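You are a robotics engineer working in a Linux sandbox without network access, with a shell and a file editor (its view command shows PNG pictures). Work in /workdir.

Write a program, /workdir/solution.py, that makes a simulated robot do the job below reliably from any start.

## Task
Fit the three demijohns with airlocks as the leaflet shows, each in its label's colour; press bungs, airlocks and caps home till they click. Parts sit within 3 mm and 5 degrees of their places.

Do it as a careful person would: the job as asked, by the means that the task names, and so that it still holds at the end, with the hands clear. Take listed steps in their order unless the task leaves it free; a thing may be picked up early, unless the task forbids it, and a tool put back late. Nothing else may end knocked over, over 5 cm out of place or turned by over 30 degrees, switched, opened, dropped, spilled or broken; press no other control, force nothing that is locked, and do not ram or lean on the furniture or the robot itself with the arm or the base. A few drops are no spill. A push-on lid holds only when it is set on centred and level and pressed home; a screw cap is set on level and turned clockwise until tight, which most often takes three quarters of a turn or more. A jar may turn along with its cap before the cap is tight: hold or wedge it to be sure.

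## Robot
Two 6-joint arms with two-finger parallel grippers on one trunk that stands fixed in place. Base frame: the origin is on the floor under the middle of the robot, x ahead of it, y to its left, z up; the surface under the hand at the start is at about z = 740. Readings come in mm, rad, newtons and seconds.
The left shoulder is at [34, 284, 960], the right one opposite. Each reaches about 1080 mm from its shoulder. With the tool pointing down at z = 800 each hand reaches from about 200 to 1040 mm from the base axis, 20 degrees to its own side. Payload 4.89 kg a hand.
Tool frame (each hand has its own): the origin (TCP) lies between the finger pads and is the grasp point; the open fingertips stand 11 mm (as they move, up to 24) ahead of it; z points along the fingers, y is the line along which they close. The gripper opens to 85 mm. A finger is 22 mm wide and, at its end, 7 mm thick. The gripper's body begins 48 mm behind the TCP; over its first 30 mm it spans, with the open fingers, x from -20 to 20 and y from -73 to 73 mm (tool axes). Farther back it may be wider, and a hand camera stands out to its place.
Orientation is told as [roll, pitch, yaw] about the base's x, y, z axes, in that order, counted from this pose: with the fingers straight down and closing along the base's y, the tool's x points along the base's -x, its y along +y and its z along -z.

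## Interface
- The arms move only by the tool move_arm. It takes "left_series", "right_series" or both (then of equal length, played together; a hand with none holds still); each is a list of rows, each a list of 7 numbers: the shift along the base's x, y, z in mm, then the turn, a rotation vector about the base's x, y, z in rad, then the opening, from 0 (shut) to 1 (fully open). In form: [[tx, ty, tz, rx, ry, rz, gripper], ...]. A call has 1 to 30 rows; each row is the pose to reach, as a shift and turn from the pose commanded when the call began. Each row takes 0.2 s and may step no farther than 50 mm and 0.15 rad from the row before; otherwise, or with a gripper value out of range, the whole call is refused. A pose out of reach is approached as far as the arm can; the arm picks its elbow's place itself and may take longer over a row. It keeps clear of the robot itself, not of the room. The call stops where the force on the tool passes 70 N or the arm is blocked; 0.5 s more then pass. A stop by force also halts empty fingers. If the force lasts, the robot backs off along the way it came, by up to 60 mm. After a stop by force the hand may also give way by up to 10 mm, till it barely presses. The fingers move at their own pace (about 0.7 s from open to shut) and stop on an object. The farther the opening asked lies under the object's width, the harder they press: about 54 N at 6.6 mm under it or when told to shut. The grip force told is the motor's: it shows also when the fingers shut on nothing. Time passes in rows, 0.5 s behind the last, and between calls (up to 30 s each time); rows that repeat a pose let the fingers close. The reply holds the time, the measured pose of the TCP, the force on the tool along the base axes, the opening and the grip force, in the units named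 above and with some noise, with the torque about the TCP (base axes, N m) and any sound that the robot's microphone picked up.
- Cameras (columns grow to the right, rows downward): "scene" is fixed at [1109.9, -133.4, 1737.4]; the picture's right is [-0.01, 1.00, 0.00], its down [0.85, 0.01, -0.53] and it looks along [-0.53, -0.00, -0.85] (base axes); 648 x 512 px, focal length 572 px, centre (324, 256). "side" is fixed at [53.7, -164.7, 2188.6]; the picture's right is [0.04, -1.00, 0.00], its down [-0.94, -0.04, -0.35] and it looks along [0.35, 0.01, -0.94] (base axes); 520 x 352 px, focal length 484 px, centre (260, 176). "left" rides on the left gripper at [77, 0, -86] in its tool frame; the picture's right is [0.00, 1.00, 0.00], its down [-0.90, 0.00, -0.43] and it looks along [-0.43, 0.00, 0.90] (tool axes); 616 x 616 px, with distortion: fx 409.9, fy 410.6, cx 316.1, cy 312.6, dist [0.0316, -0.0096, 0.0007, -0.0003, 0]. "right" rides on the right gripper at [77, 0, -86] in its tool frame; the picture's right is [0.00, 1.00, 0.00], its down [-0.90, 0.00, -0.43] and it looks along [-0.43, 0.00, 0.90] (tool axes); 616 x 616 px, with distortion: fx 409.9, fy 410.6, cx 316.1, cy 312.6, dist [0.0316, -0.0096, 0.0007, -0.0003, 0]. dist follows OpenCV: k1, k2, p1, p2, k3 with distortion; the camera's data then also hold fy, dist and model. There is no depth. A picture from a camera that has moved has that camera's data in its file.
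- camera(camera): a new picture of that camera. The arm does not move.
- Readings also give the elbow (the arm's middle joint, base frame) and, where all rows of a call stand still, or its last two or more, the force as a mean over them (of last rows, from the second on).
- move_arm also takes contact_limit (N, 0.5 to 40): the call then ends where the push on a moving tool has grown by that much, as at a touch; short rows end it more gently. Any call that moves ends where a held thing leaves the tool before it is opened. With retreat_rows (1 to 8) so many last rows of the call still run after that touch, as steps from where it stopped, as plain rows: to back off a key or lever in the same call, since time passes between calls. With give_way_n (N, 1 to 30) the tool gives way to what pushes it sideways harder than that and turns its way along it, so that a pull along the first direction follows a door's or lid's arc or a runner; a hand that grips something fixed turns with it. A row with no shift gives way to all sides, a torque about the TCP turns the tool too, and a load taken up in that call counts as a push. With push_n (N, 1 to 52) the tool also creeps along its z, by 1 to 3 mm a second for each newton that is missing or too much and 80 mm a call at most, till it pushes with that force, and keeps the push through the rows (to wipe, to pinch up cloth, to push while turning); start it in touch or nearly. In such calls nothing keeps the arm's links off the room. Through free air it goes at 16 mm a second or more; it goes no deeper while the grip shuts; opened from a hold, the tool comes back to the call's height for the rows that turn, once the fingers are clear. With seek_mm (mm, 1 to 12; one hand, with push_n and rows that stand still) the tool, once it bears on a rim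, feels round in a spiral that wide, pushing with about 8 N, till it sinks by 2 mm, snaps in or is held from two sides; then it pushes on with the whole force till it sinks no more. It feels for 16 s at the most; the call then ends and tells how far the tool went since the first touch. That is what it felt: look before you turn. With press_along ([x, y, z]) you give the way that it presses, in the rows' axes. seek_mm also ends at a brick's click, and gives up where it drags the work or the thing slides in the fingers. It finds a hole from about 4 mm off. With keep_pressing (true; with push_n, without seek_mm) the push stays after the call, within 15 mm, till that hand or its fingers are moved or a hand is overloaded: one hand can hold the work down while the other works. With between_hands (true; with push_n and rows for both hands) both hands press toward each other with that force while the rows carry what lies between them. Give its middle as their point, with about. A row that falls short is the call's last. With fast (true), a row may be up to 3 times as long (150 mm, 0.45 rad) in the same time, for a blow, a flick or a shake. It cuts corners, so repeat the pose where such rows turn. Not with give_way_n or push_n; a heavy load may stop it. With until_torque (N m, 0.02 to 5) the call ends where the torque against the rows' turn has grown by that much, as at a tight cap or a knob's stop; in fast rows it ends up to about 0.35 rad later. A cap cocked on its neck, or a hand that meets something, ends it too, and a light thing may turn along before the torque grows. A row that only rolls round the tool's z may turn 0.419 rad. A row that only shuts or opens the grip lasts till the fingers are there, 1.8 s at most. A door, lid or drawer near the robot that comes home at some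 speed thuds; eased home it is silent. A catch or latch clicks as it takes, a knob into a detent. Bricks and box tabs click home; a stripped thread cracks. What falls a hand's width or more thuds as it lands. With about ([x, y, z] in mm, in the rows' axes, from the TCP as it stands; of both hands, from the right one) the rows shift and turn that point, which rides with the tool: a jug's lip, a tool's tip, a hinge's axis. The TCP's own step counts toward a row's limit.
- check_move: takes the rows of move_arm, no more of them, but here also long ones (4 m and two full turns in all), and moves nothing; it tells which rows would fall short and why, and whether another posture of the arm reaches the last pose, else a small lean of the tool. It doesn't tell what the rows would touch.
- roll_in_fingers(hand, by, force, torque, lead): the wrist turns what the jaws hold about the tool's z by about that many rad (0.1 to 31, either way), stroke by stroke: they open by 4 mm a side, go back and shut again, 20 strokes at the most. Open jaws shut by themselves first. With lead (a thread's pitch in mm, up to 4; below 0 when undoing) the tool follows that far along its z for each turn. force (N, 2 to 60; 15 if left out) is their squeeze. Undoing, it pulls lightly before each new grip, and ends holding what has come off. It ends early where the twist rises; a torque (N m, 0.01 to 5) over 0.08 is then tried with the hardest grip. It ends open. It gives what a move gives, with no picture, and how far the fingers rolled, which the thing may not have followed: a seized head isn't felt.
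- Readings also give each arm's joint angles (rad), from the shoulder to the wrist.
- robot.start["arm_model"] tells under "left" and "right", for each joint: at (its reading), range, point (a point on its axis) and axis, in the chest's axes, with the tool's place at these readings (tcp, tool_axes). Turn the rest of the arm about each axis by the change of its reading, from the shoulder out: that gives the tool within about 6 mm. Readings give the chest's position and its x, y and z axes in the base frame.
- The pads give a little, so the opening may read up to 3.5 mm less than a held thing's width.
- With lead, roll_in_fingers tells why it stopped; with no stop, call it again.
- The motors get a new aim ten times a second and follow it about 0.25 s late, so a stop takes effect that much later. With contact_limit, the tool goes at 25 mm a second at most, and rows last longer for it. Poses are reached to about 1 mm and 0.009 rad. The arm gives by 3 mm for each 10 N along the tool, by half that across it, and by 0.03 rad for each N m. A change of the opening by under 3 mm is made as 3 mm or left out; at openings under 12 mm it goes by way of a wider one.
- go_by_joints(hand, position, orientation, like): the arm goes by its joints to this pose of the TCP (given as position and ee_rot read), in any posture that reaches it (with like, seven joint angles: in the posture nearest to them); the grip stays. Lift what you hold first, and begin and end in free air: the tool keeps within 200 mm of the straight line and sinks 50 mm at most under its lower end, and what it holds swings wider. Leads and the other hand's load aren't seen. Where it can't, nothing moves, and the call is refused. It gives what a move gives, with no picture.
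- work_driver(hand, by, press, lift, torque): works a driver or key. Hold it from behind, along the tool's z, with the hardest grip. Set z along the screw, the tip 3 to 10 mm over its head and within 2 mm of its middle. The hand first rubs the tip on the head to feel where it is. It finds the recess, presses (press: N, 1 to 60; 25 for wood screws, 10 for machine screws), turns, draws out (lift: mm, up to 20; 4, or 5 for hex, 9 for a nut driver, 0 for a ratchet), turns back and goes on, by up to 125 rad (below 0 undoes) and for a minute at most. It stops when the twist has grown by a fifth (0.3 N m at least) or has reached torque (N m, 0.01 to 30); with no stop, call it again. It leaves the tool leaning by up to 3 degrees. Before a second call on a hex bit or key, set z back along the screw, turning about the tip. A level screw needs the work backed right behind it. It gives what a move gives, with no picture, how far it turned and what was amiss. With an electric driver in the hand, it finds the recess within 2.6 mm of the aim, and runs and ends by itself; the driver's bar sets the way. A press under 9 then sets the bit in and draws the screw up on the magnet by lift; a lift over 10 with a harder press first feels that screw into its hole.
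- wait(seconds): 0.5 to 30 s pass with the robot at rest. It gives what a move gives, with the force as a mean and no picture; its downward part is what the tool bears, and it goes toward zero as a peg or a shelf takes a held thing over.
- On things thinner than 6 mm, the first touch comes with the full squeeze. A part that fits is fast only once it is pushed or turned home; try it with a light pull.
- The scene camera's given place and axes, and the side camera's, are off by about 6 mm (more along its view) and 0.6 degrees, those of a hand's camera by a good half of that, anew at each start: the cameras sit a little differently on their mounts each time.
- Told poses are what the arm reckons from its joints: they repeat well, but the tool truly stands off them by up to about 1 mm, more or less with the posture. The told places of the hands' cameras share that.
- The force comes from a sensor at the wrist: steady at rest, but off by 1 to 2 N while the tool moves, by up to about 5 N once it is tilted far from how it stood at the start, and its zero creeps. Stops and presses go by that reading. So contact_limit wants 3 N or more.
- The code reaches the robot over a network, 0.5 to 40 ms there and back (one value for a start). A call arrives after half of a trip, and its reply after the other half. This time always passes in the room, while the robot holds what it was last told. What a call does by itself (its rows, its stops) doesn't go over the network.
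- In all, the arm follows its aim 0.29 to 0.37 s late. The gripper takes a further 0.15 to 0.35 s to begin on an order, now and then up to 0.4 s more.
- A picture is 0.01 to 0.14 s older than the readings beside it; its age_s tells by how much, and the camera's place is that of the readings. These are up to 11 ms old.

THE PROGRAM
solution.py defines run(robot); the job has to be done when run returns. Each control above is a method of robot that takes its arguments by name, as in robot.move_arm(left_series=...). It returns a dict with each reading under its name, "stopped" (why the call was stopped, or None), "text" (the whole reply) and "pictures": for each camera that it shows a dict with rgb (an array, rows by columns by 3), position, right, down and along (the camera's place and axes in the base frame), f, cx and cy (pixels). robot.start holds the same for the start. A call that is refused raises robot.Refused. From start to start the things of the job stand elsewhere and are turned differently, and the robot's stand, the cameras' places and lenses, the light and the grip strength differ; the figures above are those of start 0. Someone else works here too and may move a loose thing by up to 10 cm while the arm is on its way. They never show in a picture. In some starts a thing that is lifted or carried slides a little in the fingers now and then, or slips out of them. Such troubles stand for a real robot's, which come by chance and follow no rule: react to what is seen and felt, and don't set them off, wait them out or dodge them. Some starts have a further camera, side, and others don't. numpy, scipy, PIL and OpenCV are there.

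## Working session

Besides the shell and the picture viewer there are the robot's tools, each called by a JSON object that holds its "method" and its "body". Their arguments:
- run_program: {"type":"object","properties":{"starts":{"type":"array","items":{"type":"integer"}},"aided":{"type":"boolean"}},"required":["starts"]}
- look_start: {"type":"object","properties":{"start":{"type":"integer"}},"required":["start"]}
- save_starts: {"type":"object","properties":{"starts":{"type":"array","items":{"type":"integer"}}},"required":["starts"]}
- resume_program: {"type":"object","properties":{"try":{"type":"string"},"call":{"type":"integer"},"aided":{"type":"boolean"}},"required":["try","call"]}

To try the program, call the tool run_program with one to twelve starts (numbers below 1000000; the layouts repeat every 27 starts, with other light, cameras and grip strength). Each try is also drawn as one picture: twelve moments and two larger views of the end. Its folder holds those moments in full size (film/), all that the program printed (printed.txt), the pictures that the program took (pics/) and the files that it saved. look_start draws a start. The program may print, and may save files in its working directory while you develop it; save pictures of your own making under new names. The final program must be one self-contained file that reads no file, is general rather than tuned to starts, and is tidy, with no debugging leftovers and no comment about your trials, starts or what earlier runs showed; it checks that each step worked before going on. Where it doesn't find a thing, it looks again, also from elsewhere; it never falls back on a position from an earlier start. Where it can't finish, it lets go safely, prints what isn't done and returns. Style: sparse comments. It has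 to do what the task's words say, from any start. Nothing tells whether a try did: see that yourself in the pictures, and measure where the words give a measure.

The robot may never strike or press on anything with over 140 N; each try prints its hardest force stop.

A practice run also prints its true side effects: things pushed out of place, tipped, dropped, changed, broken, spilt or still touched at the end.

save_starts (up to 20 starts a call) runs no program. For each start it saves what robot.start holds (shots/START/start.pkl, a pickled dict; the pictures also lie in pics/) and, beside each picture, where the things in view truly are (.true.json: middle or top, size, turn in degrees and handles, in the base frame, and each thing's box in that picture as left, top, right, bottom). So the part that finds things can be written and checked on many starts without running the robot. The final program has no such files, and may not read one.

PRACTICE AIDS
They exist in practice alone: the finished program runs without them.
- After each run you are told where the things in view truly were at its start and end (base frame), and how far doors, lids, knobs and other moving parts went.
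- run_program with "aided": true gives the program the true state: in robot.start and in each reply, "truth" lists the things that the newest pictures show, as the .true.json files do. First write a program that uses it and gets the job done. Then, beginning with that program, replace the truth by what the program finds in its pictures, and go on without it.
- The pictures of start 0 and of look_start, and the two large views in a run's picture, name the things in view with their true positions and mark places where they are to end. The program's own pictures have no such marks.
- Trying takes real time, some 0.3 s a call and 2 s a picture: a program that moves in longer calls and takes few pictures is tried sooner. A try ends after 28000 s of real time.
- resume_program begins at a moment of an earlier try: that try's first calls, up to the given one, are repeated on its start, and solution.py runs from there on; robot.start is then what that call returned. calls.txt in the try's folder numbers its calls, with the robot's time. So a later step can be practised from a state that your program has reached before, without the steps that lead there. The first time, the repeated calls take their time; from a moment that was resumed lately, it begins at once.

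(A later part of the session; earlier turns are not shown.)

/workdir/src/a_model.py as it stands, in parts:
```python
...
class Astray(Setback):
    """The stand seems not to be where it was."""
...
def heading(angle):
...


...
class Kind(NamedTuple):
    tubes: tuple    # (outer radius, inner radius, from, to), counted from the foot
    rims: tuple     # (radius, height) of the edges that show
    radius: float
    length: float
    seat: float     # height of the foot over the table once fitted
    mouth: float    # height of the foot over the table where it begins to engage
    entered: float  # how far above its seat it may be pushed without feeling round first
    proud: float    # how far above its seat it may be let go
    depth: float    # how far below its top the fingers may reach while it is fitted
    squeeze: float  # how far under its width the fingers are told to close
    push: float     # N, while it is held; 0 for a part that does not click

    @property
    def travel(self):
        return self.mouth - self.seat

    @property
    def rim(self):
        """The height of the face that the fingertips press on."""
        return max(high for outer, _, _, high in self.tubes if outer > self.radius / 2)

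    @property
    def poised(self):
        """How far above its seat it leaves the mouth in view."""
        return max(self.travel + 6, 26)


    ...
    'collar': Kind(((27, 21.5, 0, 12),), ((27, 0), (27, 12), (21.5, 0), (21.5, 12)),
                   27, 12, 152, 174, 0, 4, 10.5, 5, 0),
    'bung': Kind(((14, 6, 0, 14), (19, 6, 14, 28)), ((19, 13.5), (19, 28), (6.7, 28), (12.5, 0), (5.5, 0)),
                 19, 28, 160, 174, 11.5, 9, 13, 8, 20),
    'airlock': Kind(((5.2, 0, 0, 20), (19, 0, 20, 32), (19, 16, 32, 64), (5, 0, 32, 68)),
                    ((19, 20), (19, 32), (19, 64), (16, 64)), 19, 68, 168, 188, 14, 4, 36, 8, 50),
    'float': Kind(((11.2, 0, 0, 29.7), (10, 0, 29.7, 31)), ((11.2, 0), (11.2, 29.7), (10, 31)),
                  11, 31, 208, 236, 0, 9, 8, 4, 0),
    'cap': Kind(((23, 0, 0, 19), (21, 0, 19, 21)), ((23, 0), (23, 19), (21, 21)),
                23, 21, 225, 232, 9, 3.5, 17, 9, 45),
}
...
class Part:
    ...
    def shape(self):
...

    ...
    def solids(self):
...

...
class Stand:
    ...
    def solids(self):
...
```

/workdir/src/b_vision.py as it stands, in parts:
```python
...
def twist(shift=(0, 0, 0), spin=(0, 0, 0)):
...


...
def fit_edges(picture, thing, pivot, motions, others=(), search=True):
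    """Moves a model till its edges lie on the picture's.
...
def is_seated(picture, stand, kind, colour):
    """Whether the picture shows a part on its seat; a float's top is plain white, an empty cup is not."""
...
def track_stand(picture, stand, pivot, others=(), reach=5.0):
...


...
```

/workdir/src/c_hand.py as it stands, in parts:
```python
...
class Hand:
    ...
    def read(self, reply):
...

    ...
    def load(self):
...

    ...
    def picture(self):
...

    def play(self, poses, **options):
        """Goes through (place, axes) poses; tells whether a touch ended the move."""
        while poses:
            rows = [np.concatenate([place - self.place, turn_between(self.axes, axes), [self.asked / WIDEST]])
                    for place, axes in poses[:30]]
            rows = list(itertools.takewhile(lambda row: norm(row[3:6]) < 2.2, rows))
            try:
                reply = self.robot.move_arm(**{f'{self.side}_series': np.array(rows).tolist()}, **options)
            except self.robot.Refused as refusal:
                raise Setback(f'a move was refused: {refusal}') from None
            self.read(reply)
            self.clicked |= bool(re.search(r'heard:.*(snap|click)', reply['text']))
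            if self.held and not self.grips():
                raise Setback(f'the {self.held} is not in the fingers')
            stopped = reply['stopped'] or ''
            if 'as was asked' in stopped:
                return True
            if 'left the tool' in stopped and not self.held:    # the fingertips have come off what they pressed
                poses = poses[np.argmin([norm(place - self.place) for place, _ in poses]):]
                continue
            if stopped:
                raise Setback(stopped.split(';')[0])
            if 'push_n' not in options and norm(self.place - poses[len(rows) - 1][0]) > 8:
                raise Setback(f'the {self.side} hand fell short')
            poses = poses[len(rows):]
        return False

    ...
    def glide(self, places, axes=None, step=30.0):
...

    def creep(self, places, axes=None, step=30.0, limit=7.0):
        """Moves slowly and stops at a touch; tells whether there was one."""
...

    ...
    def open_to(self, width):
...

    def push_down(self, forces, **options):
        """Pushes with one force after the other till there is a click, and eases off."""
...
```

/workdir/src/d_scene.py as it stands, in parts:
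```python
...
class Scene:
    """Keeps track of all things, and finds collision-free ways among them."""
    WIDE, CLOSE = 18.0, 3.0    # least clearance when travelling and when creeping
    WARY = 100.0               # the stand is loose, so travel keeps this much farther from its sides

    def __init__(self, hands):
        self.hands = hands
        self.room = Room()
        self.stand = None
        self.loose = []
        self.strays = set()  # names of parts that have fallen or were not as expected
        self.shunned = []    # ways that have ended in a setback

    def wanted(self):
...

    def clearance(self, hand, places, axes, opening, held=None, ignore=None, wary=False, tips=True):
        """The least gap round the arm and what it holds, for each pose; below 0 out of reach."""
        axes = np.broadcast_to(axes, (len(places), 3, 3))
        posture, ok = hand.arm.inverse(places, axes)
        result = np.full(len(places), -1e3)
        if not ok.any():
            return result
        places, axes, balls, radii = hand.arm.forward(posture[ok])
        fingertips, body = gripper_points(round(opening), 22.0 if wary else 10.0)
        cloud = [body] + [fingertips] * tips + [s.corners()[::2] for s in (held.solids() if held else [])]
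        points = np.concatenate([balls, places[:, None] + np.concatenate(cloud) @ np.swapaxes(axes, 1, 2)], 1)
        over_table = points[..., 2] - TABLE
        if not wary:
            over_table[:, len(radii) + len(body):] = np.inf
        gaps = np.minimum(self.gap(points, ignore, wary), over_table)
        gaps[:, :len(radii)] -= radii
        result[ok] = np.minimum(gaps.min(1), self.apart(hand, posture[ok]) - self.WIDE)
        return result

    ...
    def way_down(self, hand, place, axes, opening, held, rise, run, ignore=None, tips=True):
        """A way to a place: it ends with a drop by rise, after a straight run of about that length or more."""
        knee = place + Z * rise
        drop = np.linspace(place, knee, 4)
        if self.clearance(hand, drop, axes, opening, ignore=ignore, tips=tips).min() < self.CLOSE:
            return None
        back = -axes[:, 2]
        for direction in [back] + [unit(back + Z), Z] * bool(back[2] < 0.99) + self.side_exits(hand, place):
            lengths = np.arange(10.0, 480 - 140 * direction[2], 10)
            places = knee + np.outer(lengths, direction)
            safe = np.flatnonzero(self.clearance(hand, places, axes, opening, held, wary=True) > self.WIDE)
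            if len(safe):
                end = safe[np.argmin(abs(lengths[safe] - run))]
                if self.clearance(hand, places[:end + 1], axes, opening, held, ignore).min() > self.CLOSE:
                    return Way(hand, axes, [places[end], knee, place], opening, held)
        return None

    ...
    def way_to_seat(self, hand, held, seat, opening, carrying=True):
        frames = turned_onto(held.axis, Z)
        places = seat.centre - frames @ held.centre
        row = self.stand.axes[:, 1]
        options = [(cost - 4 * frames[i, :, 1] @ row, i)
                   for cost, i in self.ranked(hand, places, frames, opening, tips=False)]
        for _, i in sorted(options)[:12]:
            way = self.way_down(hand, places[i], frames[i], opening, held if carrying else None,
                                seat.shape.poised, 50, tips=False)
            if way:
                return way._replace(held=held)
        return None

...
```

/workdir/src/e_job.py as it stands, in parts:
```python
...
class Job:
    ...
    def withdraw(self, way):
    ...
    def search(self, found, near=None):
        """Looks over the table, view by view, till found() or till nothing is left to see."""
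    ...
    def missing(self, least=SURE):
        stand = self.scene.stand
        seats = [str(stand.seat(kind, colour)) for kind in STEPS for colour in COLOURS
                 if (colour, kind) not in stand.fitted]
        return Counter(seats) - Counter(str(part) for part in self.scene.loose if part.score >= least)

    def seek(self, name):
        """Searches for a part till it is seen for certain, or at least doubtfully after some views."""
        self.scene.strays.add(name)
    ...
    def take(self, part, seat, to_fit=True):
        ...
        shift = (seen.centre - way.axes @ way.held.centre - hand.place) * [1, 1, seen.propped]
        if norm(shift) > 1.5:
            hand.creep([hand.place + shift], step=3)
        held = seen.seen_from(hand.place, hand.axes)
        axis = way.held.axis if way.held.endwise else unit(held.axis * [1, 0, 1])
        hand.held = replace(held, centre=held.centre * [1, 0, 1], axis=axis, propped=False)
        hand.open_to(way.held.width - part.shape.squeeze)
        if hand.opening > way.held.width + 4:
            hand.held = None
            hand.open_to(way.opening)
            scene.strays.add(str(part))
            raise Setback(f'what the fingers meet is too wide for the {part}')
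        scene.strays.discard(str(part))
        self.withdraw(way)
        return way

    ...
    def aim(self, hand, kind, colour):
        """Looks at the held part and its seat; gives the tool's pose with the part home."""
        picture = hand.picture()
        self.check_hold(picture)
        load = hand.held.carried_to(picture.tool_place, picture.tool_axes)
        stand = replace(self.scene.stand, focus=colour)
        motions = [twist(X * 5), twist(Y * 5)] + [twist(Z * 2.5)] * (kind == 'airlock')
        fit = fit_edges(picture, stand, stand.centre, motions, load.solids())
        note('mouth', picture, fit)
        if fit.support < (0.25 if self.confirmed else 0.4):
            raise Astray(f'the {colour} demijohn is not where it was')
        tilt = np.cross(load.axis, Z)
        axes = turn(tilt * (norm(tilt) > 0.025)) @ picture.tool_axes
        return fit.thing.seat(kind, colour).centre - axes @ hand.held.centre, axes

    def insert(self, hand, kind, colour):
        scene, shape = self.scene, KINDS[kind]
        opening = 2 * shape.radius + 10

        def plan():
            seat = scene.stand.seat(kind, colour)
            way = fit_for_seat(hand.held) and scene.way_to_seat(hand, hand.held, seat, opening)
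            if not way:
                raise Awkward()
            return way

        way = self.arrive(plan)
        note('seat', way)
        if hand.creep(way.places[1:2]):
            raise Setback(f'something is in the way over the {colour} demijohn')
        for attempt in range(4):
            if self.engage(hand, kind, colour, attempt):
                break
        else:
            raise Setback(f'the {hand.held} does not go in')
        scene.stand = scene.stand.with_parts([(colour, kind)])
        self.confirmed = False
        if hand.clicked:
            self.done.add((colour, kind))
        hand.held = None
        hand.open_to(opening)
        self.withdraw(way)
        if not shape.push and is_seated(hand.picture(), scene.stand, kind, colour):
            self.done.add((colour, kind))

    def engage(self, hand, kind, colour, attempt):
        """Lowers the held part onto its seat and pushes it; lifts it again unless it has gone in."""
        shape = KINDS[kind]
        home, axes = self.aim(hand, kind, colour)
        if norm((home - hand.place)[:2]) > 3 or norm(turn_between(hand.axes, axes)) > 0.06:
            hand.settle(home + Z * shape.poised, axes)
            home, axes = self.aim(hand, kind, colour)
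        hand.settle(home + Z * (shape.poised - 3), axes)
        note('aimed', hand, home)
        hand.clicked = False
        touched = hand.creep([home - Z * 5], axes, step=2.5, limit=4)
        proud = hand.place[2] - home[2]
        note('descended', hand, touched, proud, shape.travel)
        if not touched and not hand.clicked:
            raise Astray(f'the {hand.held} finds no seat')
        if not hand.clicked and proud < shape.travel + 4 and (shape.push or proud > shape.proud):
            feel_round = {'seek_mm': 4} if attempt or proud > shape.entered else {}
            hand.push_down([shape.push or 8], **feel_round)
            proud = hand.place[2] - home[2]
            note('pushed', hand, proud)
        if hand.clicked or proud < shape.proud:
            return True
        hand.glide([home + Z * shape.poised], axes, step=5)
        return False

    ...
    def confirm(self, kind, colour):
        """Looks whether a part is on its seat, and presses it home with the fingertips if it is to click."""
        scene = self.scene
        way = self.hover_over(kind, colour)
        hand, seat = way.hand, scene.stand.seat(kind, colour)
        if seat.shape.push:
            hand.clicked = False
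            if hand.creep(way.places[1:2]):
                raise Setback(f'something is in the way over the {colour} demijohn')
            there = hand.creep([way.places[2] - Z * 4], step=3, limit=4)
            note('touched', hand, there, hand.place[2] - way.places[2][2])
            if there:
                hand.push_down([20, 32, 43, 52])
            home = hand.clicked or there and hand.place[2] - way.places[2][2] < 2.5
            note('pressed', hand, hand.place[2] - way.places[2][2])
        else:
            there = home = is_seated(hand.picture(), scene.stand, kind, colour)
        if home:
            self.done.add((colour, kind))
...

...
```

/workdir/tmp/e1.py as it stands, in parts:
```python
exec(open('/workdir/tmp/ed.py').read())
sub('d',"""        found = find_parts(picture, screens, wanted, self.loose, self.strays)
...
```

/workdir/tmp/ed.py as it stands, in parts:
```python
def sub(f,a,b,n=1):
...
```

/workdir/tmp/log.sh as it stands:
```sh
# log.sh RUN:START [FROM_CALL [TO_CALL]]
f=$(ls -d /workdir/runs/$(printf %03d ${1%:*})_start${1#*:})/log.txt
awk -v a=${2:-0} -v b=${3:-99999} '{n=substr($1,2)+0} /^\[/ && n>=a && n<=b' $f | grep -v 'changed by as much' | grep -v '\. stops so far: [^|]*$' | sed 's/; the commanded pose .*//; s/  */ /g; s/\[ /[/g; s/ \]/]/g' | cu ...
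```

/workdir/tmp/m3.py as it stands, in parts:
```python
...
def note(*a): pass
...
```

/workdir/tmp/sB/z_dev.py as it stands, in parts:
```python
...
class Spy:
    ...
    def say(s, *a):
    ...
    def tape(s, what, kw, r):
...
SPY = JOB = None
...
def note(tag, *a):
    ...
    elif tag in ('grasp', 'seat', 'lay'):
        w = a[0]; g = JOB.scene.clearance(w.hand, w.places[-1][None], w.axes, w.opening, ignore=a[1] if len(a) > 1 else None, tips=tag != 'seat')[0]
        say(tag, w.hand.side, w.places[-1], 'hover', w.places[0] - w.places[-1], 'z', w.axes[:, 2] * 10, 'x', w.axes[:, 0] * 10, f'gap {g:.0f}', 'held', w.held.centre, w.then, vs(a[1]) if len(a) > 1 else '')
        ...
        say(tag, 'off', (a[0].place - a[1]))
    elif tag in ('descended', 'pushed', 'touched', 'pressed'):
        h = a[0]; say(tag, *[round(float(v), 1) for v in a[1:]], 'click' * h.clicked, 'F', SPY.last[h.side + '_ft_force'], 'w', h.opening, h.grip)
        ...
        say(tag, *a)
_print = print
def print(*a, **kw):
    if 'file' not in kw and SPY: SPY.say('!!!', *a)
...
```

```bash
cd /workdir && python - <<'EOF'
import pickle,glob,re,collections
def load_all(f):
    out=[]
    with open(f,'rb') as h:
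        while True:
            try: out.append(pickle.load(h))
            except EOFError: return out
C=collections.Counter(); K=collections.Counter()
for d in sorted(glob.glob('runs/0[12]*_*')):
    try: T=load_all(d+'/tape.pkl')
    except FileNotFoundError: continue
    n=0
    for i,(w,kw,r) in enumerate(T):
        m=re.search(r'heard:[^\n]*',r.get('text','')) 
        if m and i:
            C[m[0]]+=1; n+=m[0].count('snap')
            if 'pop' in m[0]: print(d[5:],i,{k:v for k,v in kw.items() if 'series' not in k},m[0][:140])
        if i and d>'runs/020':
            for l in r.get('text','').split('\n'):
                if not l.startswith(('left','right','chest','clock','truth','stops so far','hardest','heard')): K[re.sub(r'[-\d.]+','#',l)[:150].replace('left','right')]+=1
    if d>'runs/023': print(d[5:],n,end='; ')
print(); print(C)
for k,v in K.most_common(40): print(v,k)
EOF
```

```text
014_start16 216 {'contact_limit': 25} heard: pop
014_start16 231 {'contact_limit': 25} heard: pop
014_start16 244 {'contact_limit': 25} heard: pop
014_start16 257 {'contact_limit': 25} heard: pop
014_start16 272 {'contact_limit': 25} heard: pop
014_start16 286 {'contact_limit': 25} heard: pop
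014_start16 300 {'contact_limit': 25} heard: pop
014_start16 314 {'contact_limit': 25} heard: pop
014_start16 328 {'contact_limit': 25} heard: pop
014_start3 234 {'contact_limit': 25} heard: pop
014_start3 274 {'contact_limit': 25} heard: pop
014_start3 297 {'contact_limit': 25} heard: pop
014_start3 311 {'contact_limit': 25} heard: pop
014_start3 323 {'contact_limit': 25} heard: pop
014_start3 336 {'contact_limit': 25} heard: pop
014_start3 349 {'contact_limit': 25} heard: pop
014_start3 362 {'contact_limit': 25} heard: pop
014_start3 377 {'contact_limit': 25} heard: pop
014_start8 253 {'contact_limit': 25} heard: pop
023_start100 9; 023_start101 9; 023_start102 231 {} heard: pop
023_start102 10; 023_start103 9; 023_start104 9; 023_start105 9; 023_start106 6; 023_start107 9; 023_start108 9; 023_start109 9; 024_start100 9; 024_start103 9; 024_start106 9; 024_start110 9; 024_start111 9; 024_start112 9; 024_start113 9; 024_start114 9; 024_start115 8; 024_start116 9; 
Counter({'heard: snap': 460, 'heard: thud': 53, 'heard: pop': 20, 'heard: thud, thud': 12, 'heard: thud, thud, thud': 1, 'heard: snap, snap': 1})
5937 taken
733 stopped in row # (right hand): the force on the tool changed by as much as was asked; the commanded pose now lies on the row's line, as far along as t
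186 stopped in row # (right hand): the force on the tool changed by as much as was asked; the commanded pose now lies on the row's line, as far along as th
103 the right tool went since the first touch: [#, #, #]
101 stopped in row # (right hand): it sank and bears again, or is held from two sides; the commanded pose is now the measured one
69 stopped in row # (right hand): the held thing right the tool; the commanded pose is now the measured one
18 stopped in row # (right hand): the force on the tool passed its limit at # N (the readings are from after the stop); the commanded pose is now the mea
4 the right forearm leant on something, up to # N
1 stopped in row # (right hand): the force on the tool passed its limit at # N (the readings are from after the stop); the commanded pose is now the meas
1 stopped in row # (right hand): the arm was blocked (forearm on something outside); the commanded pose is now the measured one
```

```bash
cd /workdir && cat > tmp/p5.py <<'EOF'
import glob,re,collections,sys
C=collections.defaultdict(list)
for d in sorted(glob.glob('/workdir/runs/%s_*'%sys.argv[1])):
    kind=None; run=d.split('/')[-1].replace('_start',':')[1:]
    L=open(d+'/log.txt').read().split('\n'); cur=None
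    for l in L:
        m=re.search(r'===== (\w+) (\w+)',l)
        if m: kind=m[1]; cur=[]; C[kind].append((run,m[2],cur))
        m=re.search(r'\] (descended|pushed|touched|pressed|slid) (.*?)( F |$)',l)
        if m and cur is not None: cur.append(m[1][:4]+' '+re.sub(r'^[01]\.0 (?=[-\d])','',m[2][:40].strip()))
for kind in sys.argv[2:]:
    n=0
    for run,col,ev in C[kind]:
        if len(ev)<=2 and ev and 'click' in ev[-1] or len(ev)==1 and kind in('collar','float'): n+=1; continue
        print(run,col,' | '.join(ev)[:130])
    print(kind,'plain',n,'of',len(C[kind]))
EOF
python tmp/p5.py '02[34]' bung airlock collar float
```

```text
23:100 blue desc 8.1 14.0 | push 4.2 | touc 5.5 | pres -0.2 click
23:100 yellow desc 8.4 14.0 | push 4.6 | touc 5.8 | pres 0.0 click
23:100 red desc 8.7 14.0 | push 4.5 | touc 4.9 | pres 0.3 click
23:101 blue desc 8.0 14.0 | push 3.0 | touc 5.1 | pres -0.4 click
23:101 yellow desc 7.7 14.0 | push 3.1 | touc 5.8 | pres -0.2 click
23:101 red desc 6.9 14.0 | push 2.7 | touc 4.5 | pres -0.4 click
23:102 blue desc 8.1 14.0 | push 3.2 | touc 4.1 | pres -0.4 click
23:102 yellow desc 8.6 14.0 | push 4.3 | touc 6.1 | pres -0.4 click
23:102 red desc 8.4 14.0 | push 3.7 | touc 5.6 | pres -0.6 click
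23:103 blue desc 8.8 14.0 | push 4.0 | touc 4.7 | pres -0.2 click
23:103 yellow desc 7.8 14.0 | push 4.1 | touc 6.1 | pres -0.3 click
23:103 red desc 8.8 14.0 | push 5.1 | touc 5.7 | pres -0.1 click
23:104 blue desc 9.4 14.0 | push 4.8 | touc 5.3 | pres -0.8 click
23:104 yellow desc 10.0 14.0 | push 5.4 | touc 5.3 | pres -0.4 click
23:104 red desc 9.4 14.0 | push 5.5 | touc 6.0 | pres -0.6 click
23:105 blue desc 10.1 14.0 | push 5.1 | touc 5.5 | pres -0.1 click
23:105 yellow desc 9.6 14.0 | push 5.7 | touc 5.7 | pres -0.3 click
23:105 red desc 10.4 14.0 | push 5.8 | touc 5.2 | pres -0.3 click
23:106 yellow desc 9.0 14.0 | push 3.1 | touc 4.6 | pres 0.3 click
23:106 red 
23:107 blue desc 9.7 14.0 | push 3.3 | touc 3.4 | pres -0.4 click
23:107 yellow desc 9.1 14.0 | push 3.0 | touc 4.1 | pres -0.4 click
23:107 red desc 8.2 14.0 | push 4.2 | touc 4.5 | pres -0.5 click
23:108 blue desc 8.4 14.0 | push 4.0 | touc 5.8 | pres -0.4 click
23:108 yellow desc 9.1 14.0 | push 3.7 | touc 4.5 | pres 0.2 click
23:108 red desc 8.5 14.0 | push 3.3 | touc 4.5 | pres 0.1 click
23:109 blue desc 8.9 14.0 | push 4.5 | touc 5.6 | pres 0.1 click
23:109 yellow desc 10.3 14.0 | push 3.8 | touc 5.1 | pres -0.1 click
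23:109 red desc 9.1 14.0 | push 4.1 | touc 5.5 | pres 0.0 click
24:100 blue desc 9.3 14.0 | push 5.3 | touc 5.4 | pres -0.1 click
24:100 yellow desc 8.5 14.0 | push 4.5 | touc 6.0 | pres 0.2 click
24:100 red desc 9.0 14.0 | push 4.1 | touc 5.4 | pres 0.1 click
24:103 blue desc 8.0 14.0 | push 3.9 | touc 4.7 | pres -0.2 click
24:103 yellow desc 9.4 14.0 | push 5.0 | touc 5.8 | pres -0.3 click
24:103 red desc 8.2 14.0 | push 4.3 | touc 5.6 | pres -0.3 click
24:106 blue desc 9.2 14.0 | push 3.7 | touc 5.0 | pres 0.6 click
24:106 yellow desc 7.4 14.0 | push 2.9 | touc 4.7 | pres 0.4 click
24:106 red desc 8.5 14.0 | push 3.9 | touc 5.5 | pres 0.3 click
24:110 blue desc 9.4 14.0 | push 4.1 | touc 5.4 | pres -0.5 click
24:110 yellow desc 8.2 14.0 | push 4.0 | touc 5.1 | pres -0.4 click
24:110 red desc 9.6 14.0 | push 3.8 | touc 5.2 | pres -0.3 click
24:111 blue desc 7.2 14.0 | push 3.5 | touc 5.4 | pres -0.3 click
24:111 yellow desc 8.4 14.0 | push 4.2 | touc 5.4 | pres 0.1 click
24:111 red desc 8.6 14.0 | push 3.3 | touc 4.7 | pres -0.3 click
24:112 blue desc 8.7 14.0 | push 4.5 | touc 5.1 | pres -0.3 click
24:112 yellow desc 9.8 14.0 | push 5.3 | touc 5.8 | pres -0.4 click
24:112 red desc 9.2 14.0 | push 5.2 | touc 4.7 | pres -0.5 click
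24:113 blue desc 9.3 14.0 | push 4.0 | touc 5.5 | pres -0.5 click
24:113 yellow desc 8.6 14.0 | push 3.6 | touc 3.7 | pres -0.5 click
24:113 red desc 7.5 14.0 | push 3.1 | touc 4.0 | pres -0.5 click
24:114 blue desc 9.7 14.0 | push 4.7 | touc 4.9 | pres -0.1 click
24:114 yellow desc 8.7 14.0 | push 4.1 | touc 3.9 | pres -0.5 click
24:114 red desc 8.0 14.0 | push 3.4 | touc 3.7 | pres -0.4 click
24:115 blue desc 11.0 14.0 | push 5.8 | touc 4.9 | pres -0.5 click
24:115 yellow desc 8.1 14.0 | push 3.6 | touc 4.7 | pres -0.4 click
24:115 red desc 8.4 14.0 | push 4.3 | touc 5.1 | pres -0.1 click
24:116 blue desc 8.2 14.0 | push 3.5 | touc 4.4 | pres -0.2 click
24:116 yellow desc 8.0 14.0 | push 3.8 | touc 4.2 | pres -0.3 click
24:116 red desc 8.8 14.0 | push 4.4 | touc 5.2 | pres -0.3 click
bung plain 1 of 60
23:100 yellow desc 13.1 20.0 | push 0.4 | touc -2.9 | pres -2.9 | touc -2.8 | pres -2.8 | touc -3.0 | pres -3.0 | touc -2.8 | pres -4.0 click
airlock plain 58 of 59
23:103 blue desc 20.7 22.0 | desc 20.9 22.0 | desc 20.6 22.0 | desc 11.6 22.0 | desc 21.1 22.0 | desc 21.0 22.0 | desc 20.5 22.0 | desc 21.0 2
23:103 yellow desc 21.4 22.0 | desc 0.5 22.0
24:103 blue desc 20.5 22.0 | push -0.4
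collar plain 57 of 60
float plain 59 of 59
```

```bash
cd /workdir && for s in 103 111 112 115; do grep -B4 -A3 "no free way" runs/024_start$s/log.txt | grep -v 'changed by as much' | cut -c1-170; echo; done | head -60
```

```text
[234 p61 531s]    . the right tool went since the first touch: [-1.7, -0.5, -20.9] | heard: snap | stopped in row 5 (right hand): it sank and bears again, or is held from
[234 p61 531s] pushed -3.1 click F [0.6, 0.6, 5.2] w 37.6 53.8
[237 p61 536s] ===== airlock yellow real 815 in robot 555
[239 p62 542s] stand right 0.89/53 [ 671.  -142.4] -0.4
[239 p62 542s] !!! Trying again: no free way for the right hand
[240 p63 542s] stand right 0.85/53 [ 671.  -142.5] -0.4
[240 p63 542s] !!! Trying again: no free way for the right hand
[241 p64 542s] stand right 0.84/52 [ 671.5 -142.5] -0.6
[243 p65 548s] stand right 0.93/50 [ 671.4 -144.9] 0.1
[244 p65 550s] grasp right [ 847.6 -452.7  773.5] hover [  8.3 -24.7 182.7] z [-1.1  3.2 -9.4] x [-9.5 -3.2  0. ] gap 35 held [ 9.   0.  15.4] fit 

[353 p90 803s] descended 1.0 0.9 7.0  F [0.1, 0.2, -0.6] w 45.2 47.8
[354 p90 804s]    . heard: snap
[355 p90 806s] pushed -0.7 click F [-1.2, -0.4, 4.9] w 45.2 47.5
[358 p90 810s] ===== cap yellow real 1113 in robot 831
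[358 p90 810s] !!! Trying again: no free way for the right hand
[359 p91 810s] stand right 0.70/734 [ 769.7 -239.5] 0.2
[361 p92 819s] stand right 0.57/28 [ 766.3 -243.2] -0.9
[362 p92 821s] grasp right [ 882.5 -389.8  768.1] hover [   0.7 -207.7   66.2] z [-1.8  1.8 -9.7] x [ 6.8 -6.8 -2.6] gap 15 held [ 5.   0.  16.8] fit 

[379 p93 873s] descended 1.0 1.8 7.0  F [-2.2, 2.2, 2.1] w 45.5 60.1
[380 p93 875s]    . heard: snap
[381 p93 876s] pushed 0.3 click F [-1.4, 2.3, 4.1] w 45.5 60.8
[384 p93 881s] ===== cap red real 1212 in robot 931
[384 p93 881s] !!! Trying again: no free way for the right hand
[385 p94 881s] stand right 0.65/1034 [720.2 -89.9] 0.1
[387 p95 885s] stand right 0.67/214 [719.3 -88.7] -0.1
[388 p95 886s] grasp right [ 896.7 -215.6  768.1] hover [-16.1 -60.  266.8] z [ 0.7  2.5 -9.7] x [-2.5 -9.3 -2.6] gap 12 held [ 5.   0.  16.8] fit 

[36 p16 88s]      yellow cap [ 806.2 -345.5  750.5] 0.97 
[36 p16 88s]      red cap [ 553.8 -365.7  750.5] 0.91 
[36 p16 88s]      white float [ 605.5 -519.6  755.5] 0.95 
[36 p16 88s] ===== collar blue real 236 in robot 75
[36 p16 88s] !!! Trying again: no free way for the right hand
[37 p17 88s] stand right 0.77/88 [ 671.  -244.6] -0.2
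[40 p18 130s] grasp right [778.4 134.3 761.9] hover [ 0.  0. 85.] z [  0.   0. -10.] x [ 7.1 -7.1  0. ] gap 41 held [ 0.   0.  15.9] fit 
[42 p19 134s] at grasp 0.88/236 0.84 [778.8 134.4 746. ] 
```

```bash
cd /workdir && W=170 bash tmp/log.sh 24:103 415 640 | grep -v "stand \(right\|left\)" | head -70
```

```text
[415 p104 915s] pushed -0.9 click F [-0.5, 0.4, 4.0] w 45.6 53.6
[421 p105 924s] straight blue cap 0.75/190 off [-0.2 0.4 0.] bare 0.88/337 [670.2 -139.2] 0.1 
[424 p106 928s] straight yellow cap 0.24/190 off [4.6 -2.5 0.] bare 0.90/387 [669.9 -139.9] 0.0 
[427 p107 931s] straight red cap 0.69/190 off [0.4 1.4 0.] bare 0.89/263 [669.9 -140.3] 0.0 
[427 p107 931s] ===== cap yellow real 1314 in robot 1022
[432 p108 940s] touched 0.0 -4.1 F [-0.8, 0.0, 0.5] w 23.9 0.1
[432 p108 940s] pressed -4.1 F [-0.8, 0.0, 0.5] w 23.9 0.1
[434 p108 943s] !!! Trying again: the yellow cap is not home
[439 p111 956s] relief yellow cap 0.074 dist 222 
[440 p111 958s] grasp right [929.9 -522. 774.1] hover [-18.1 7.1 102.2] z [2.6 -1. -9.6] x [-9. 3.5 -2.8] gap 8 held [-1. 0. 11.8] lay 
[441 p111 960s] !!! Trying again: something is in the way of the yellow cap
[443 p112 966s] relief yellow cap 0.054 dist 274 
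[447 p114 973s] relief yellow cap 0.090 dist 211 
[451 p115 984s] grasp right [930.3 -519. 776.4] hover [0.3 19.4 102.3] z [-0. -2.8 -9.6] x [9.2 -3.7 1.] gap 12 held [1. 0. 11.8] lay 
[452 p115 988s] !!! Trying again: something is in the way of the yellow cap
[460 p118 1006s] grasp right [925.9 -517.2 774.9] hover [-126.4 119.4 267.] z [4.4 -4.1 -8.] x [-8.2 1.8 -5.4] gap 18 held [-1. 0. 11.8] lay 
[461 p118 1019s] !!! Trying again: something is in the way of the yellow cap
[463 p119 1026s] relief yellow cap 0.072 dist 274 
[463 p119 1026s] nudge yellow cap [array([842. , -554.2, 858.2]), array([887. , -554.2, 804.6]), array([887. , -554.2, 769.6]), array([929.5, -511.8, 769.6])] [0.6 0. -0.
[466 p119 1038s] !!! Trying again: the yellow cap had to be pushed aside
[468 p120 1044s] relief yellow cap 0.080 dist 209 
[471 p121 1056s] grasp right [956.6 -479. 774.1] hover [-4.4 0.4 104.9] z [0.6 -0.1 -10.] x [-9.9 0.9 -0.6] gap 28 held [-1. 0. 11.8] lay 
[472 p121 1061s] !!! Trying again: something is in the way of the yellow cap
[474 p122 1063s] relief yellow cap 0.053 dist 160 
[476 p123 1067s] relief yellow cap 0.046 dist 402 
[477 p123 1069s] grasp right [944.5 -478.3 775.6] hover [-157.5 11.6 254.] z [5.8 -0.4 -8.1] x [-8.1 0.6 -5.8] gap 41 held [-4. 0. 16.3] stand 
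[479 p124 1082s] at grasp 0.54/182 0.94 [965. -480.2 761.6] 
[479 p124 1082s] relief yellow cap 0.093 dist 139 
[479 p124 1082s] !!! Trying again: the yellow cap is turned otherwise than it seemed
[481 p125 1090s] relief yellow cap 0.057 dist 277 
[483 p126 1093s] relief yellow cap 0.045 dist 219 
[485 p127 1097s] relief yellow cap 0.051 dist 407 
[489 p128 1108s] grasp right [956.8 -481.8 773.8] hover [0. 0. 115.] z [0.4 2.6 -9.7] x [10. -0.9 0.2] gap 12 held [1. 0. 11.8] lay 
[490 p128 1112s] !!! Trying again: something is in the way of the yellow cap
[492 p129 1115s] relief yellow cap 0.022 dist 225 
[492 p129 1115s] nudge yellow cap [array([743. , -383.7, 1034.4]), array([910. , -480.1, 804.6]), array([910. , -480.1, 769.6]), array([968. , -464.6, 769.6])] [0.6 -0.3 
[496 p129 1141s] !!! Trying again: the yellow cap had to be pushed aside
[498 p130 1150s] relief yellow cap 0.109 dist 307 
[500 p131 1158s] relief yellow cap 0.087 dist 348 
[501 p131 1160s] grasp right [1011. -479.5 766.3] hover [-101.4 27.2 216.9] z [4.8 -1.3 -8.7] x [-8.4 2.2 -5.] gap 30 held [5. 0. 15.3] lay 
[502 p131 1170s] !!! Trying again: something is in the way of the yellow cap
[504 p132 1179s] relief yellow cap 0.094 dist 318 
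[506 p133 1182s] relief yellow cap 0.094 dist 259 
[507 p133 1184s] grasp right [1011.8 -478.6 766.3] hover [-42.4 42.4 138.9] z [3.5 -3.5 -8.7] x [-6.1 6.1 -5.] gap 34 held [5. 0. 15.3] lay 
[509 p134 1191s] at grasp 0.95/145 1.0 [1014. -480.6 750.5] 
[509 p134 1191s] relief yellow cap 0.120 dist 125 
[515 p135 1207s] hold 0.80/129 moved [-0.2 0.7 0.7] -0.0deg w 44.7 53.7
[518 p136 1214s] hold 0.80/128 moved [-0.1 0. 0.2] -0.0deg w 44.7 53.1
[521 p137 1222s] hold 0.84/129 moved [-0. -0. -0.] -0.0deg w 44.7 53.7
[523 p137 1229s] lay right [412.8 38.8 766.2] hover [102.2 -99.7 270.9] z [-6.3 6.1 -4.8] x [-5.3 1.1 8.4] gap 10 held [5.4 0.7 16.4] 
[532 p139 1258s] relief yellow cap 0.012 dist 219 
[533 p139 1260s] grasp left [394.7 62.7 775.1] hover [-28.4 20.6 95.6] z [4.1 -2.9 -8.7] x [-7. 5.1 -5.] gap 42 held [-4. 0. 16.3] stand 
[535 p140 1265s] at grasp 0.86/187 0.98 [405.8 55.1 761.7] 
[535 p140 1265s] relief yellow cap 0.025 dist 140 
[541 p141 1276s] hold 0.73/177 moved [-0.5 0.9 -0.2] -0.0deg w 44.3 53.5
[542 p141 1278s] lay left [460.4 4.9 762.1] hover [122. 70.4 272.] z [-7.5 -4.3 -4.9] x [-4.3 -2.5 8.7] gap 13 held [-4.4 0.9 15.6] 
[552 p143 1310s] grasp right [449.8 -0.6 765.5] hover [-0.1 0.1 205.] z [0. -0. -10.] x [-8.7 5. -0.] gap 43 held [0. 0. 15.3] fit 
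[554 p144 1319s] at grasp 0.90/190 0.99 [450.3 -0.3 750.1] 
[559 p145 1328s] hold 0.78/185 moved [-0.8 0.6 0.8] 0.0deg w 45.1 53.3
[560 p145 1330s] seat right [668.9 -139.3 992.4] hover [0.2 -0.1 76.] z [-0. 0. -10.] x [-8.7 5. 0.] gap 37 held [-0.9 0.6 16.9] 
[562 p146 1332s] hold 0.84/185 moved [-0. -0. 0.1] 0.0deg w 45.1 53.9
[562 p146 1332s] mouth right 0.67/225 [670.4 -139.7] 0.0
[563 p146 1334s] aimed off [0.3 0. 23.1]
[564 p146 1337s] descended 1.0 0.2 7.0 F [-0.4, 0.9, 2.4] w 45.1 53.0
[565 p146 1338s] . heard: snap
[566 p146 1340s] pushed -5.4 click F [2.2, 3.4, 3.9] w 45.1 52.0
[572 p147 1348s] straight yellow cap 0.61/190 off [0.3 0.1 0.] bare 0.90/408 [669.8 -139.5] -0.0 
[573 p147 1353s] !!! All three demijohns are fitted.
[573 p147 1353s] !!! calls 573 pics 147 clock 1353 real 1744 in robot 1407
```

```bash
cd /workdir && for c in 441 452 461 472 490 502; do python tmp/tape.py 24:103 $c $c | sed 's/.*->//' ; done; python tmp/pics.py 24:103 110 111 115 118 121 128 131 133; grep "room far" runs/024_start103/log.txt
```

```text
 [924.3, -520.3, 830.4] [  0.  -16.1 -21.5] F [0.5, -0.2, 0.8] 60.5 0.1 STOP 
 [930.4, -518.4, 817.3] [ 15.    5.9 157.9] F [-0.3, 1.0, 1.1] 60.5 0.1 STOP 
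 [926.2, -516.7, 808.1] [-18.  -32.7 -12.4] F [-0.2, 0.8, 2.2] 60.5 0.2 STOP 
 [956.2, -478.0, 775.2] [-0.5 -3.4 -5.3] F [-1.1, 1.2, 2.5] 60.5 0.0 STOP 
 [957.2, -481.7, 825.9] [-14.6   1.5 174.7] F [-1.2, 0.4, 0.7] 60.5 0.1 STOP 
 [1010.5, -478.7, 775.8] [ -0.5 -30.2 -14.7] F [0.3, 0.3, 1.5] 60.1 0.0 STOP 
[50 p20 135s] room far 1110.0 right -770.0 leaflet 890.0 missing {'yellow collar': 1}
```

View /workdir/tmp/a.jpg

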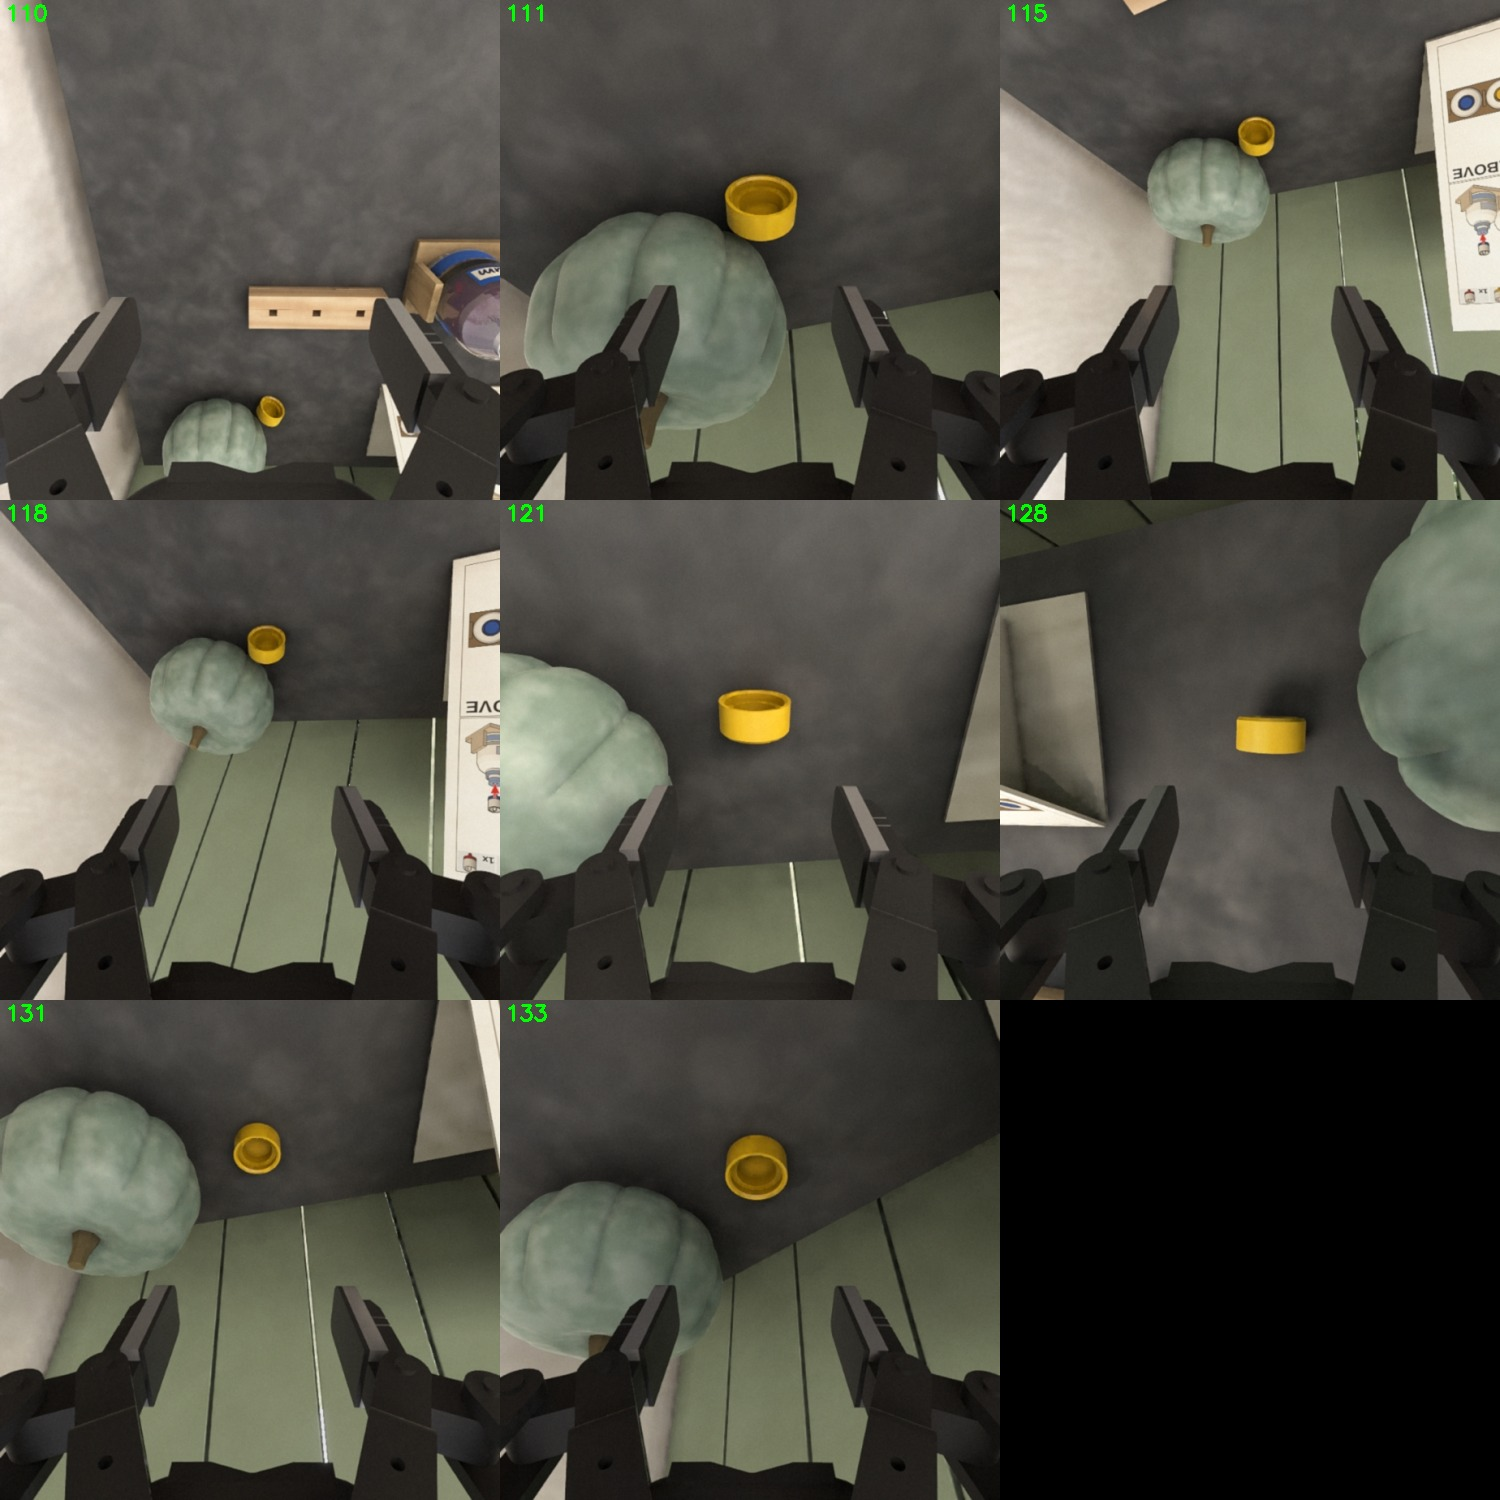

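```bash
cd /workdir && cp -r src old/src_run24 && cat tmp/ed.py && python - <<'EOF'
exec(open('/workdir/tmp/ed.py').read())
sub('a',"    entered: float  # how far above its seat it may be pushed without feeling round first","    entered: float  # how far above its seat it has surely found its way in")
sub('a',"    push: float     # N, while it is held; 0 for a part that does not click","    pushes: tuple   # N, one after the other while it is held; none for a part that does not click")
sub('a',"27, 12, 152, 174, 0, 4, 10.5, 5, 0),","27, 12, 152, 174, 4, 4, 10.5, 5, ()),")
sub('a',"19, 28, 160, 174, 11.5, 9, 13, 8, 20),","19, 28, 160, 174, 11.5, 9, 13, 8, (20,)),")
sub('a',"19, 68, 168, 188, 14, 4, 36, 8, 50),","19, 68, 168, 188, 14, 4, 36, 8, (26, 38, 50)),")
sub('a',"11, 31, 208, 236, 0, 9, 8, 4, 0),","11, 31, 208, 236, 9, 9, 8, 4, ()),")
sub('a',"23, 21, 225, 232, 9, 3.5, 17, 9, 45),","23, 21, 225, 232, 3.5, 3.5, 17, 9, (22, 34, 45)),")
sub('c',"""            self.clicked |= bool(re.search(r'heard:.*(snap|click)', reply['text']))
""","""            for sound in re.findall(r'(?:heard:|,) (snap|click|pop)', reply['text']):
                self.clicked = sound != 'pop'
""")
sub('d',"""    WARY = 100.0               # the stand is loose, so travel keeps this much farther from its sides
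""","""    WARY = 100.0               # the stand is loose, so travel keeps this much farther from its sides
    SAG = 18.0                 # the arm sinks by up to this much as it pushes a part home
""")
sub('d','''ignore=None, wary=False, tips=True):
        """The least gap round the arm and what it holds, for each pose; below 0 out of reach."""
''','''ignore=None, wary=False, at_seat=False):
        """The least gap round the arm and what it holds, for each pose; below 0 out of reach."""
''')
sub('d',"cloud = [body] + [fingertips] * tips + [s","balls = balls - Z * self.SAG * at_seat\n        cloud = [body] + [fingertips] * (not at_seat) + [s")
s=open('/workdir/src/d_scene.py').read()
s=s.replace('tips=True','at_seat=False').replace('tips=tips','at_seat=at_seat').replace('tips=False','at_seat=True')
open('/workdir/src/d_scene.py','w').write(s)
sub('z',"tips=tag != 'seat'","at_seat=tag == 'seat'")
sub('e',"""        stand = replace(self.scene.stand, focus=colour)
        motions = [twist(X * 5), twist(Y * 5)] + [twist(Z * 2.5)] * (kind == 'airlock')
        fit = fit_edges(picture, stand, stand.centre, motions, load.solids())
""","""        stand = self.scene.stand
        if kind == 'cap':    # it may hide most of its own stack
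            fit = track_stand(picture, stand, stand.centre, load.solids())
        else:
            motions = [twist(X * 5), twist(Y * 5)] + [twist(Z * 2.5)] * (kind == 'airlock')
            fit = fit_edges(picture, replace(stand, focus=colour), stand.centre, motions, load.solids())
""")
sub('e',"""        if hand.clicked:
            self.done.add((colour, kind))
        hand.held = None
        hand.open_to(opening)
        self.withdraw(way)
        if not shape.push and is_seated(hand.picture(), scene.stand, kind, colour):
""","""        hand.held = None
        hand.open_to(opening)
        self.withdraw(way)
        if hand.clicked if shape.pushes else is_seated(hand.picture(), scene.stand, kind, colour):
""")
a=open('/workdir/src/e_job.py').read()
i=a.index("        touched = hand.creep([home - Z * 5]"); j=a.index("        hand.glide([home + Z * shape.poised], axes, step=5)")
a=a[:i]+'''        if not hand.creep([home - Z * 5], axes, step=2.5, limit=4) and not hand.clicked:
            raise Astray(f'the {hand.held} finds no seat')

        def height():
            return 0 if hand.clicked else hand.place[2] - home[2]

        note('descended', hand, hand.place[2] - home[2])
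        if shape.entered < height() < shape.travel + 4:
            hand.push_down([15 if shape.pushes else 8], seek_mm=4)
            note('felt', hand, hand.place[2] - home[2])
        if shape.pushes and height() < (shape.travel + 4 if insist else shape.entered):
            hand.push_down(shape.pushes)
            note('pushed', hand, hand.place[2] - home[2])
        if height() < shape.proud:
            return True
'''+a[j:]
a=a.replace('def engage(self, hand, kind, colour, attempt):','def engage(self, hand, kind, colour, insist):')
a=a.replace('''        for attempt in range(4):
            if self.engage(hand, kind, colour, attempt):
                break
        else:
            raise''','''        if not any(self.engage(hand, kind, colour, insist) for insist in (False, False, True, True)):
            raise''')
a=a.replace('seat.shape.push:','seat.shape.pushes:')
open('/workdir/src/e_job.py','w').write(a)
sub('z',"('descended', 'pushed', 'touched', 'pressed')","('descended', 'felt', 'pushed', 'touched', 'pressed')")
sub('z',"_print = print\n","""MISAIM = 1
if MISAIM:
    _aim, _engage, _rng = Job.aim, Job.engage, np.random.default_rng()
    def engage(s, hand, kind, colour, insist):
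        s.seen = getattr(s, 'seen', set())
        s.off = heading(_rng.uniform(0, 7)) * _rng.uniform(1.5, 3.5) * ((kind, colour) not in s.seen); s.seen.add((kind, colour))
        SPY.say('misaim', s.off)
        return _engage(s, hand, kind, colour, insist)
    def aim(s, *a):
        home, axes = _aim(s, *a)
        return home + s.off, axes
    Job.aim, Job.engage = aim, engage
_print = print
""")
EOF
grep -n "\.push\b\|tips" src/*.py; awk 'length>120{print FILENAME": "FNR}' src/[a-e]*.py; bash tmp/build.sh; sed -n '/def engage/,/def hover_over/p' src/e_job.py
```

```text
def sub(f,a,b,n=1):
    f={'a':'src/a_model.py','b':'src/b_vision.py','c':'src/c_hand.py','d':'src/d_scene.py','e':'src/e_job.py','z':'src/z_dev.py'}.get(f,f)
    f='/workdir/'+f
    s=open(f).read(); assert s.count(a)>=1,(f,a); assert n==0 or s.count(a)==1,('many',f,a); open(f,'w').write(s.replace(a,b))

def between(f,a,b,new):
    f='/workdir/'+{'a':'src/a_model.py','b':'src/b_vision.py','c':'src/c_hand.py','d':'src/d_scene.py','e':'src/e_job.py','z':'src/z_dev.py'}[f]
    s=open(f).read(); assert s.count(a)==1,(f,a); i=s.index(a); j=s.index(b,i); open(f,'w').write(s[:i]+new+s[j:])
src/a_model.py:205:        """The height of the face that the fingertips press on."""
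src/a_model.py:373:    """How far the fingertips stand ahead of the TCP."""
src/a_model.py:396:    """Points in the fingertips, and in the rest of the gripper."""
src/c_hand.py:60:            if 'left the tool' in stopped and not self.held:    # the fingertips have come off what they pressed
src/d_scene.py:234:        fingertips, body = gripper_points(round(opening), 22.0 if wary else 10.0)
src/d_scene.py:236:        cloud = [body] + [fingertips] * (not at_seat) + [s.corners()[::2] for s in (held.solids() if held else [])]
src/d_scene.py:357:        """With the fingertips on top of a part, or with their lower corners if the tool must lean."""
src/e_job.py:497:        """Looks whether a part is on its seat, and presses it home with the fingertips if it is to click."""
    def engage(self, hand, kind, colour, insist):
        """Lowers the held part onto its seat and pushes it; lifts it again unless it has gone in."""
        shape = KINDS[kind]
        home, axes = self.aim(hand, kind, colour)
        if norm((home - hand.place)[:2]) > 3 or norm(turn_between(hand.axes, axes)) > 0.06:
            hand.settle(home + Z * shape.poised, axes)
            home, axes = self.aim(hand, kind, colour)
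        hand.settle(home + Z * (shape.poised - 3), axes)
        note('aimed', hand, home)
        hand.clicked = False
        if not hand.creep([home - Z * 5], axes, step=2.5, limit=4) and not hand.clicked:
            raise Astray(f'the {hand.held} finds no seat')

        def height():
            return 0 if hand.clicked else hand.place[2] - home[2]

        note('descended', hand, hand.place[2] - home[2])
        if shape.entered < height() < shape.travel + 4:
            hand.push_down([15 if shape.pushes else 8], seek_mm=4)
            note('felt', hand, hand.place[2] - home[2])
        if shape.pushes and height() < (shape.travel + 4 if insist else shape.entered):
            hand.push_down(shape.pushes)
            note('pushed', hand, hand.place[2] - home[2])
        if height() < shape.proud:
            return True
        hand.glide([home + Z * shape.poised], axes, step=5)
        return False

    def hover_over(self, kind, colour):
```

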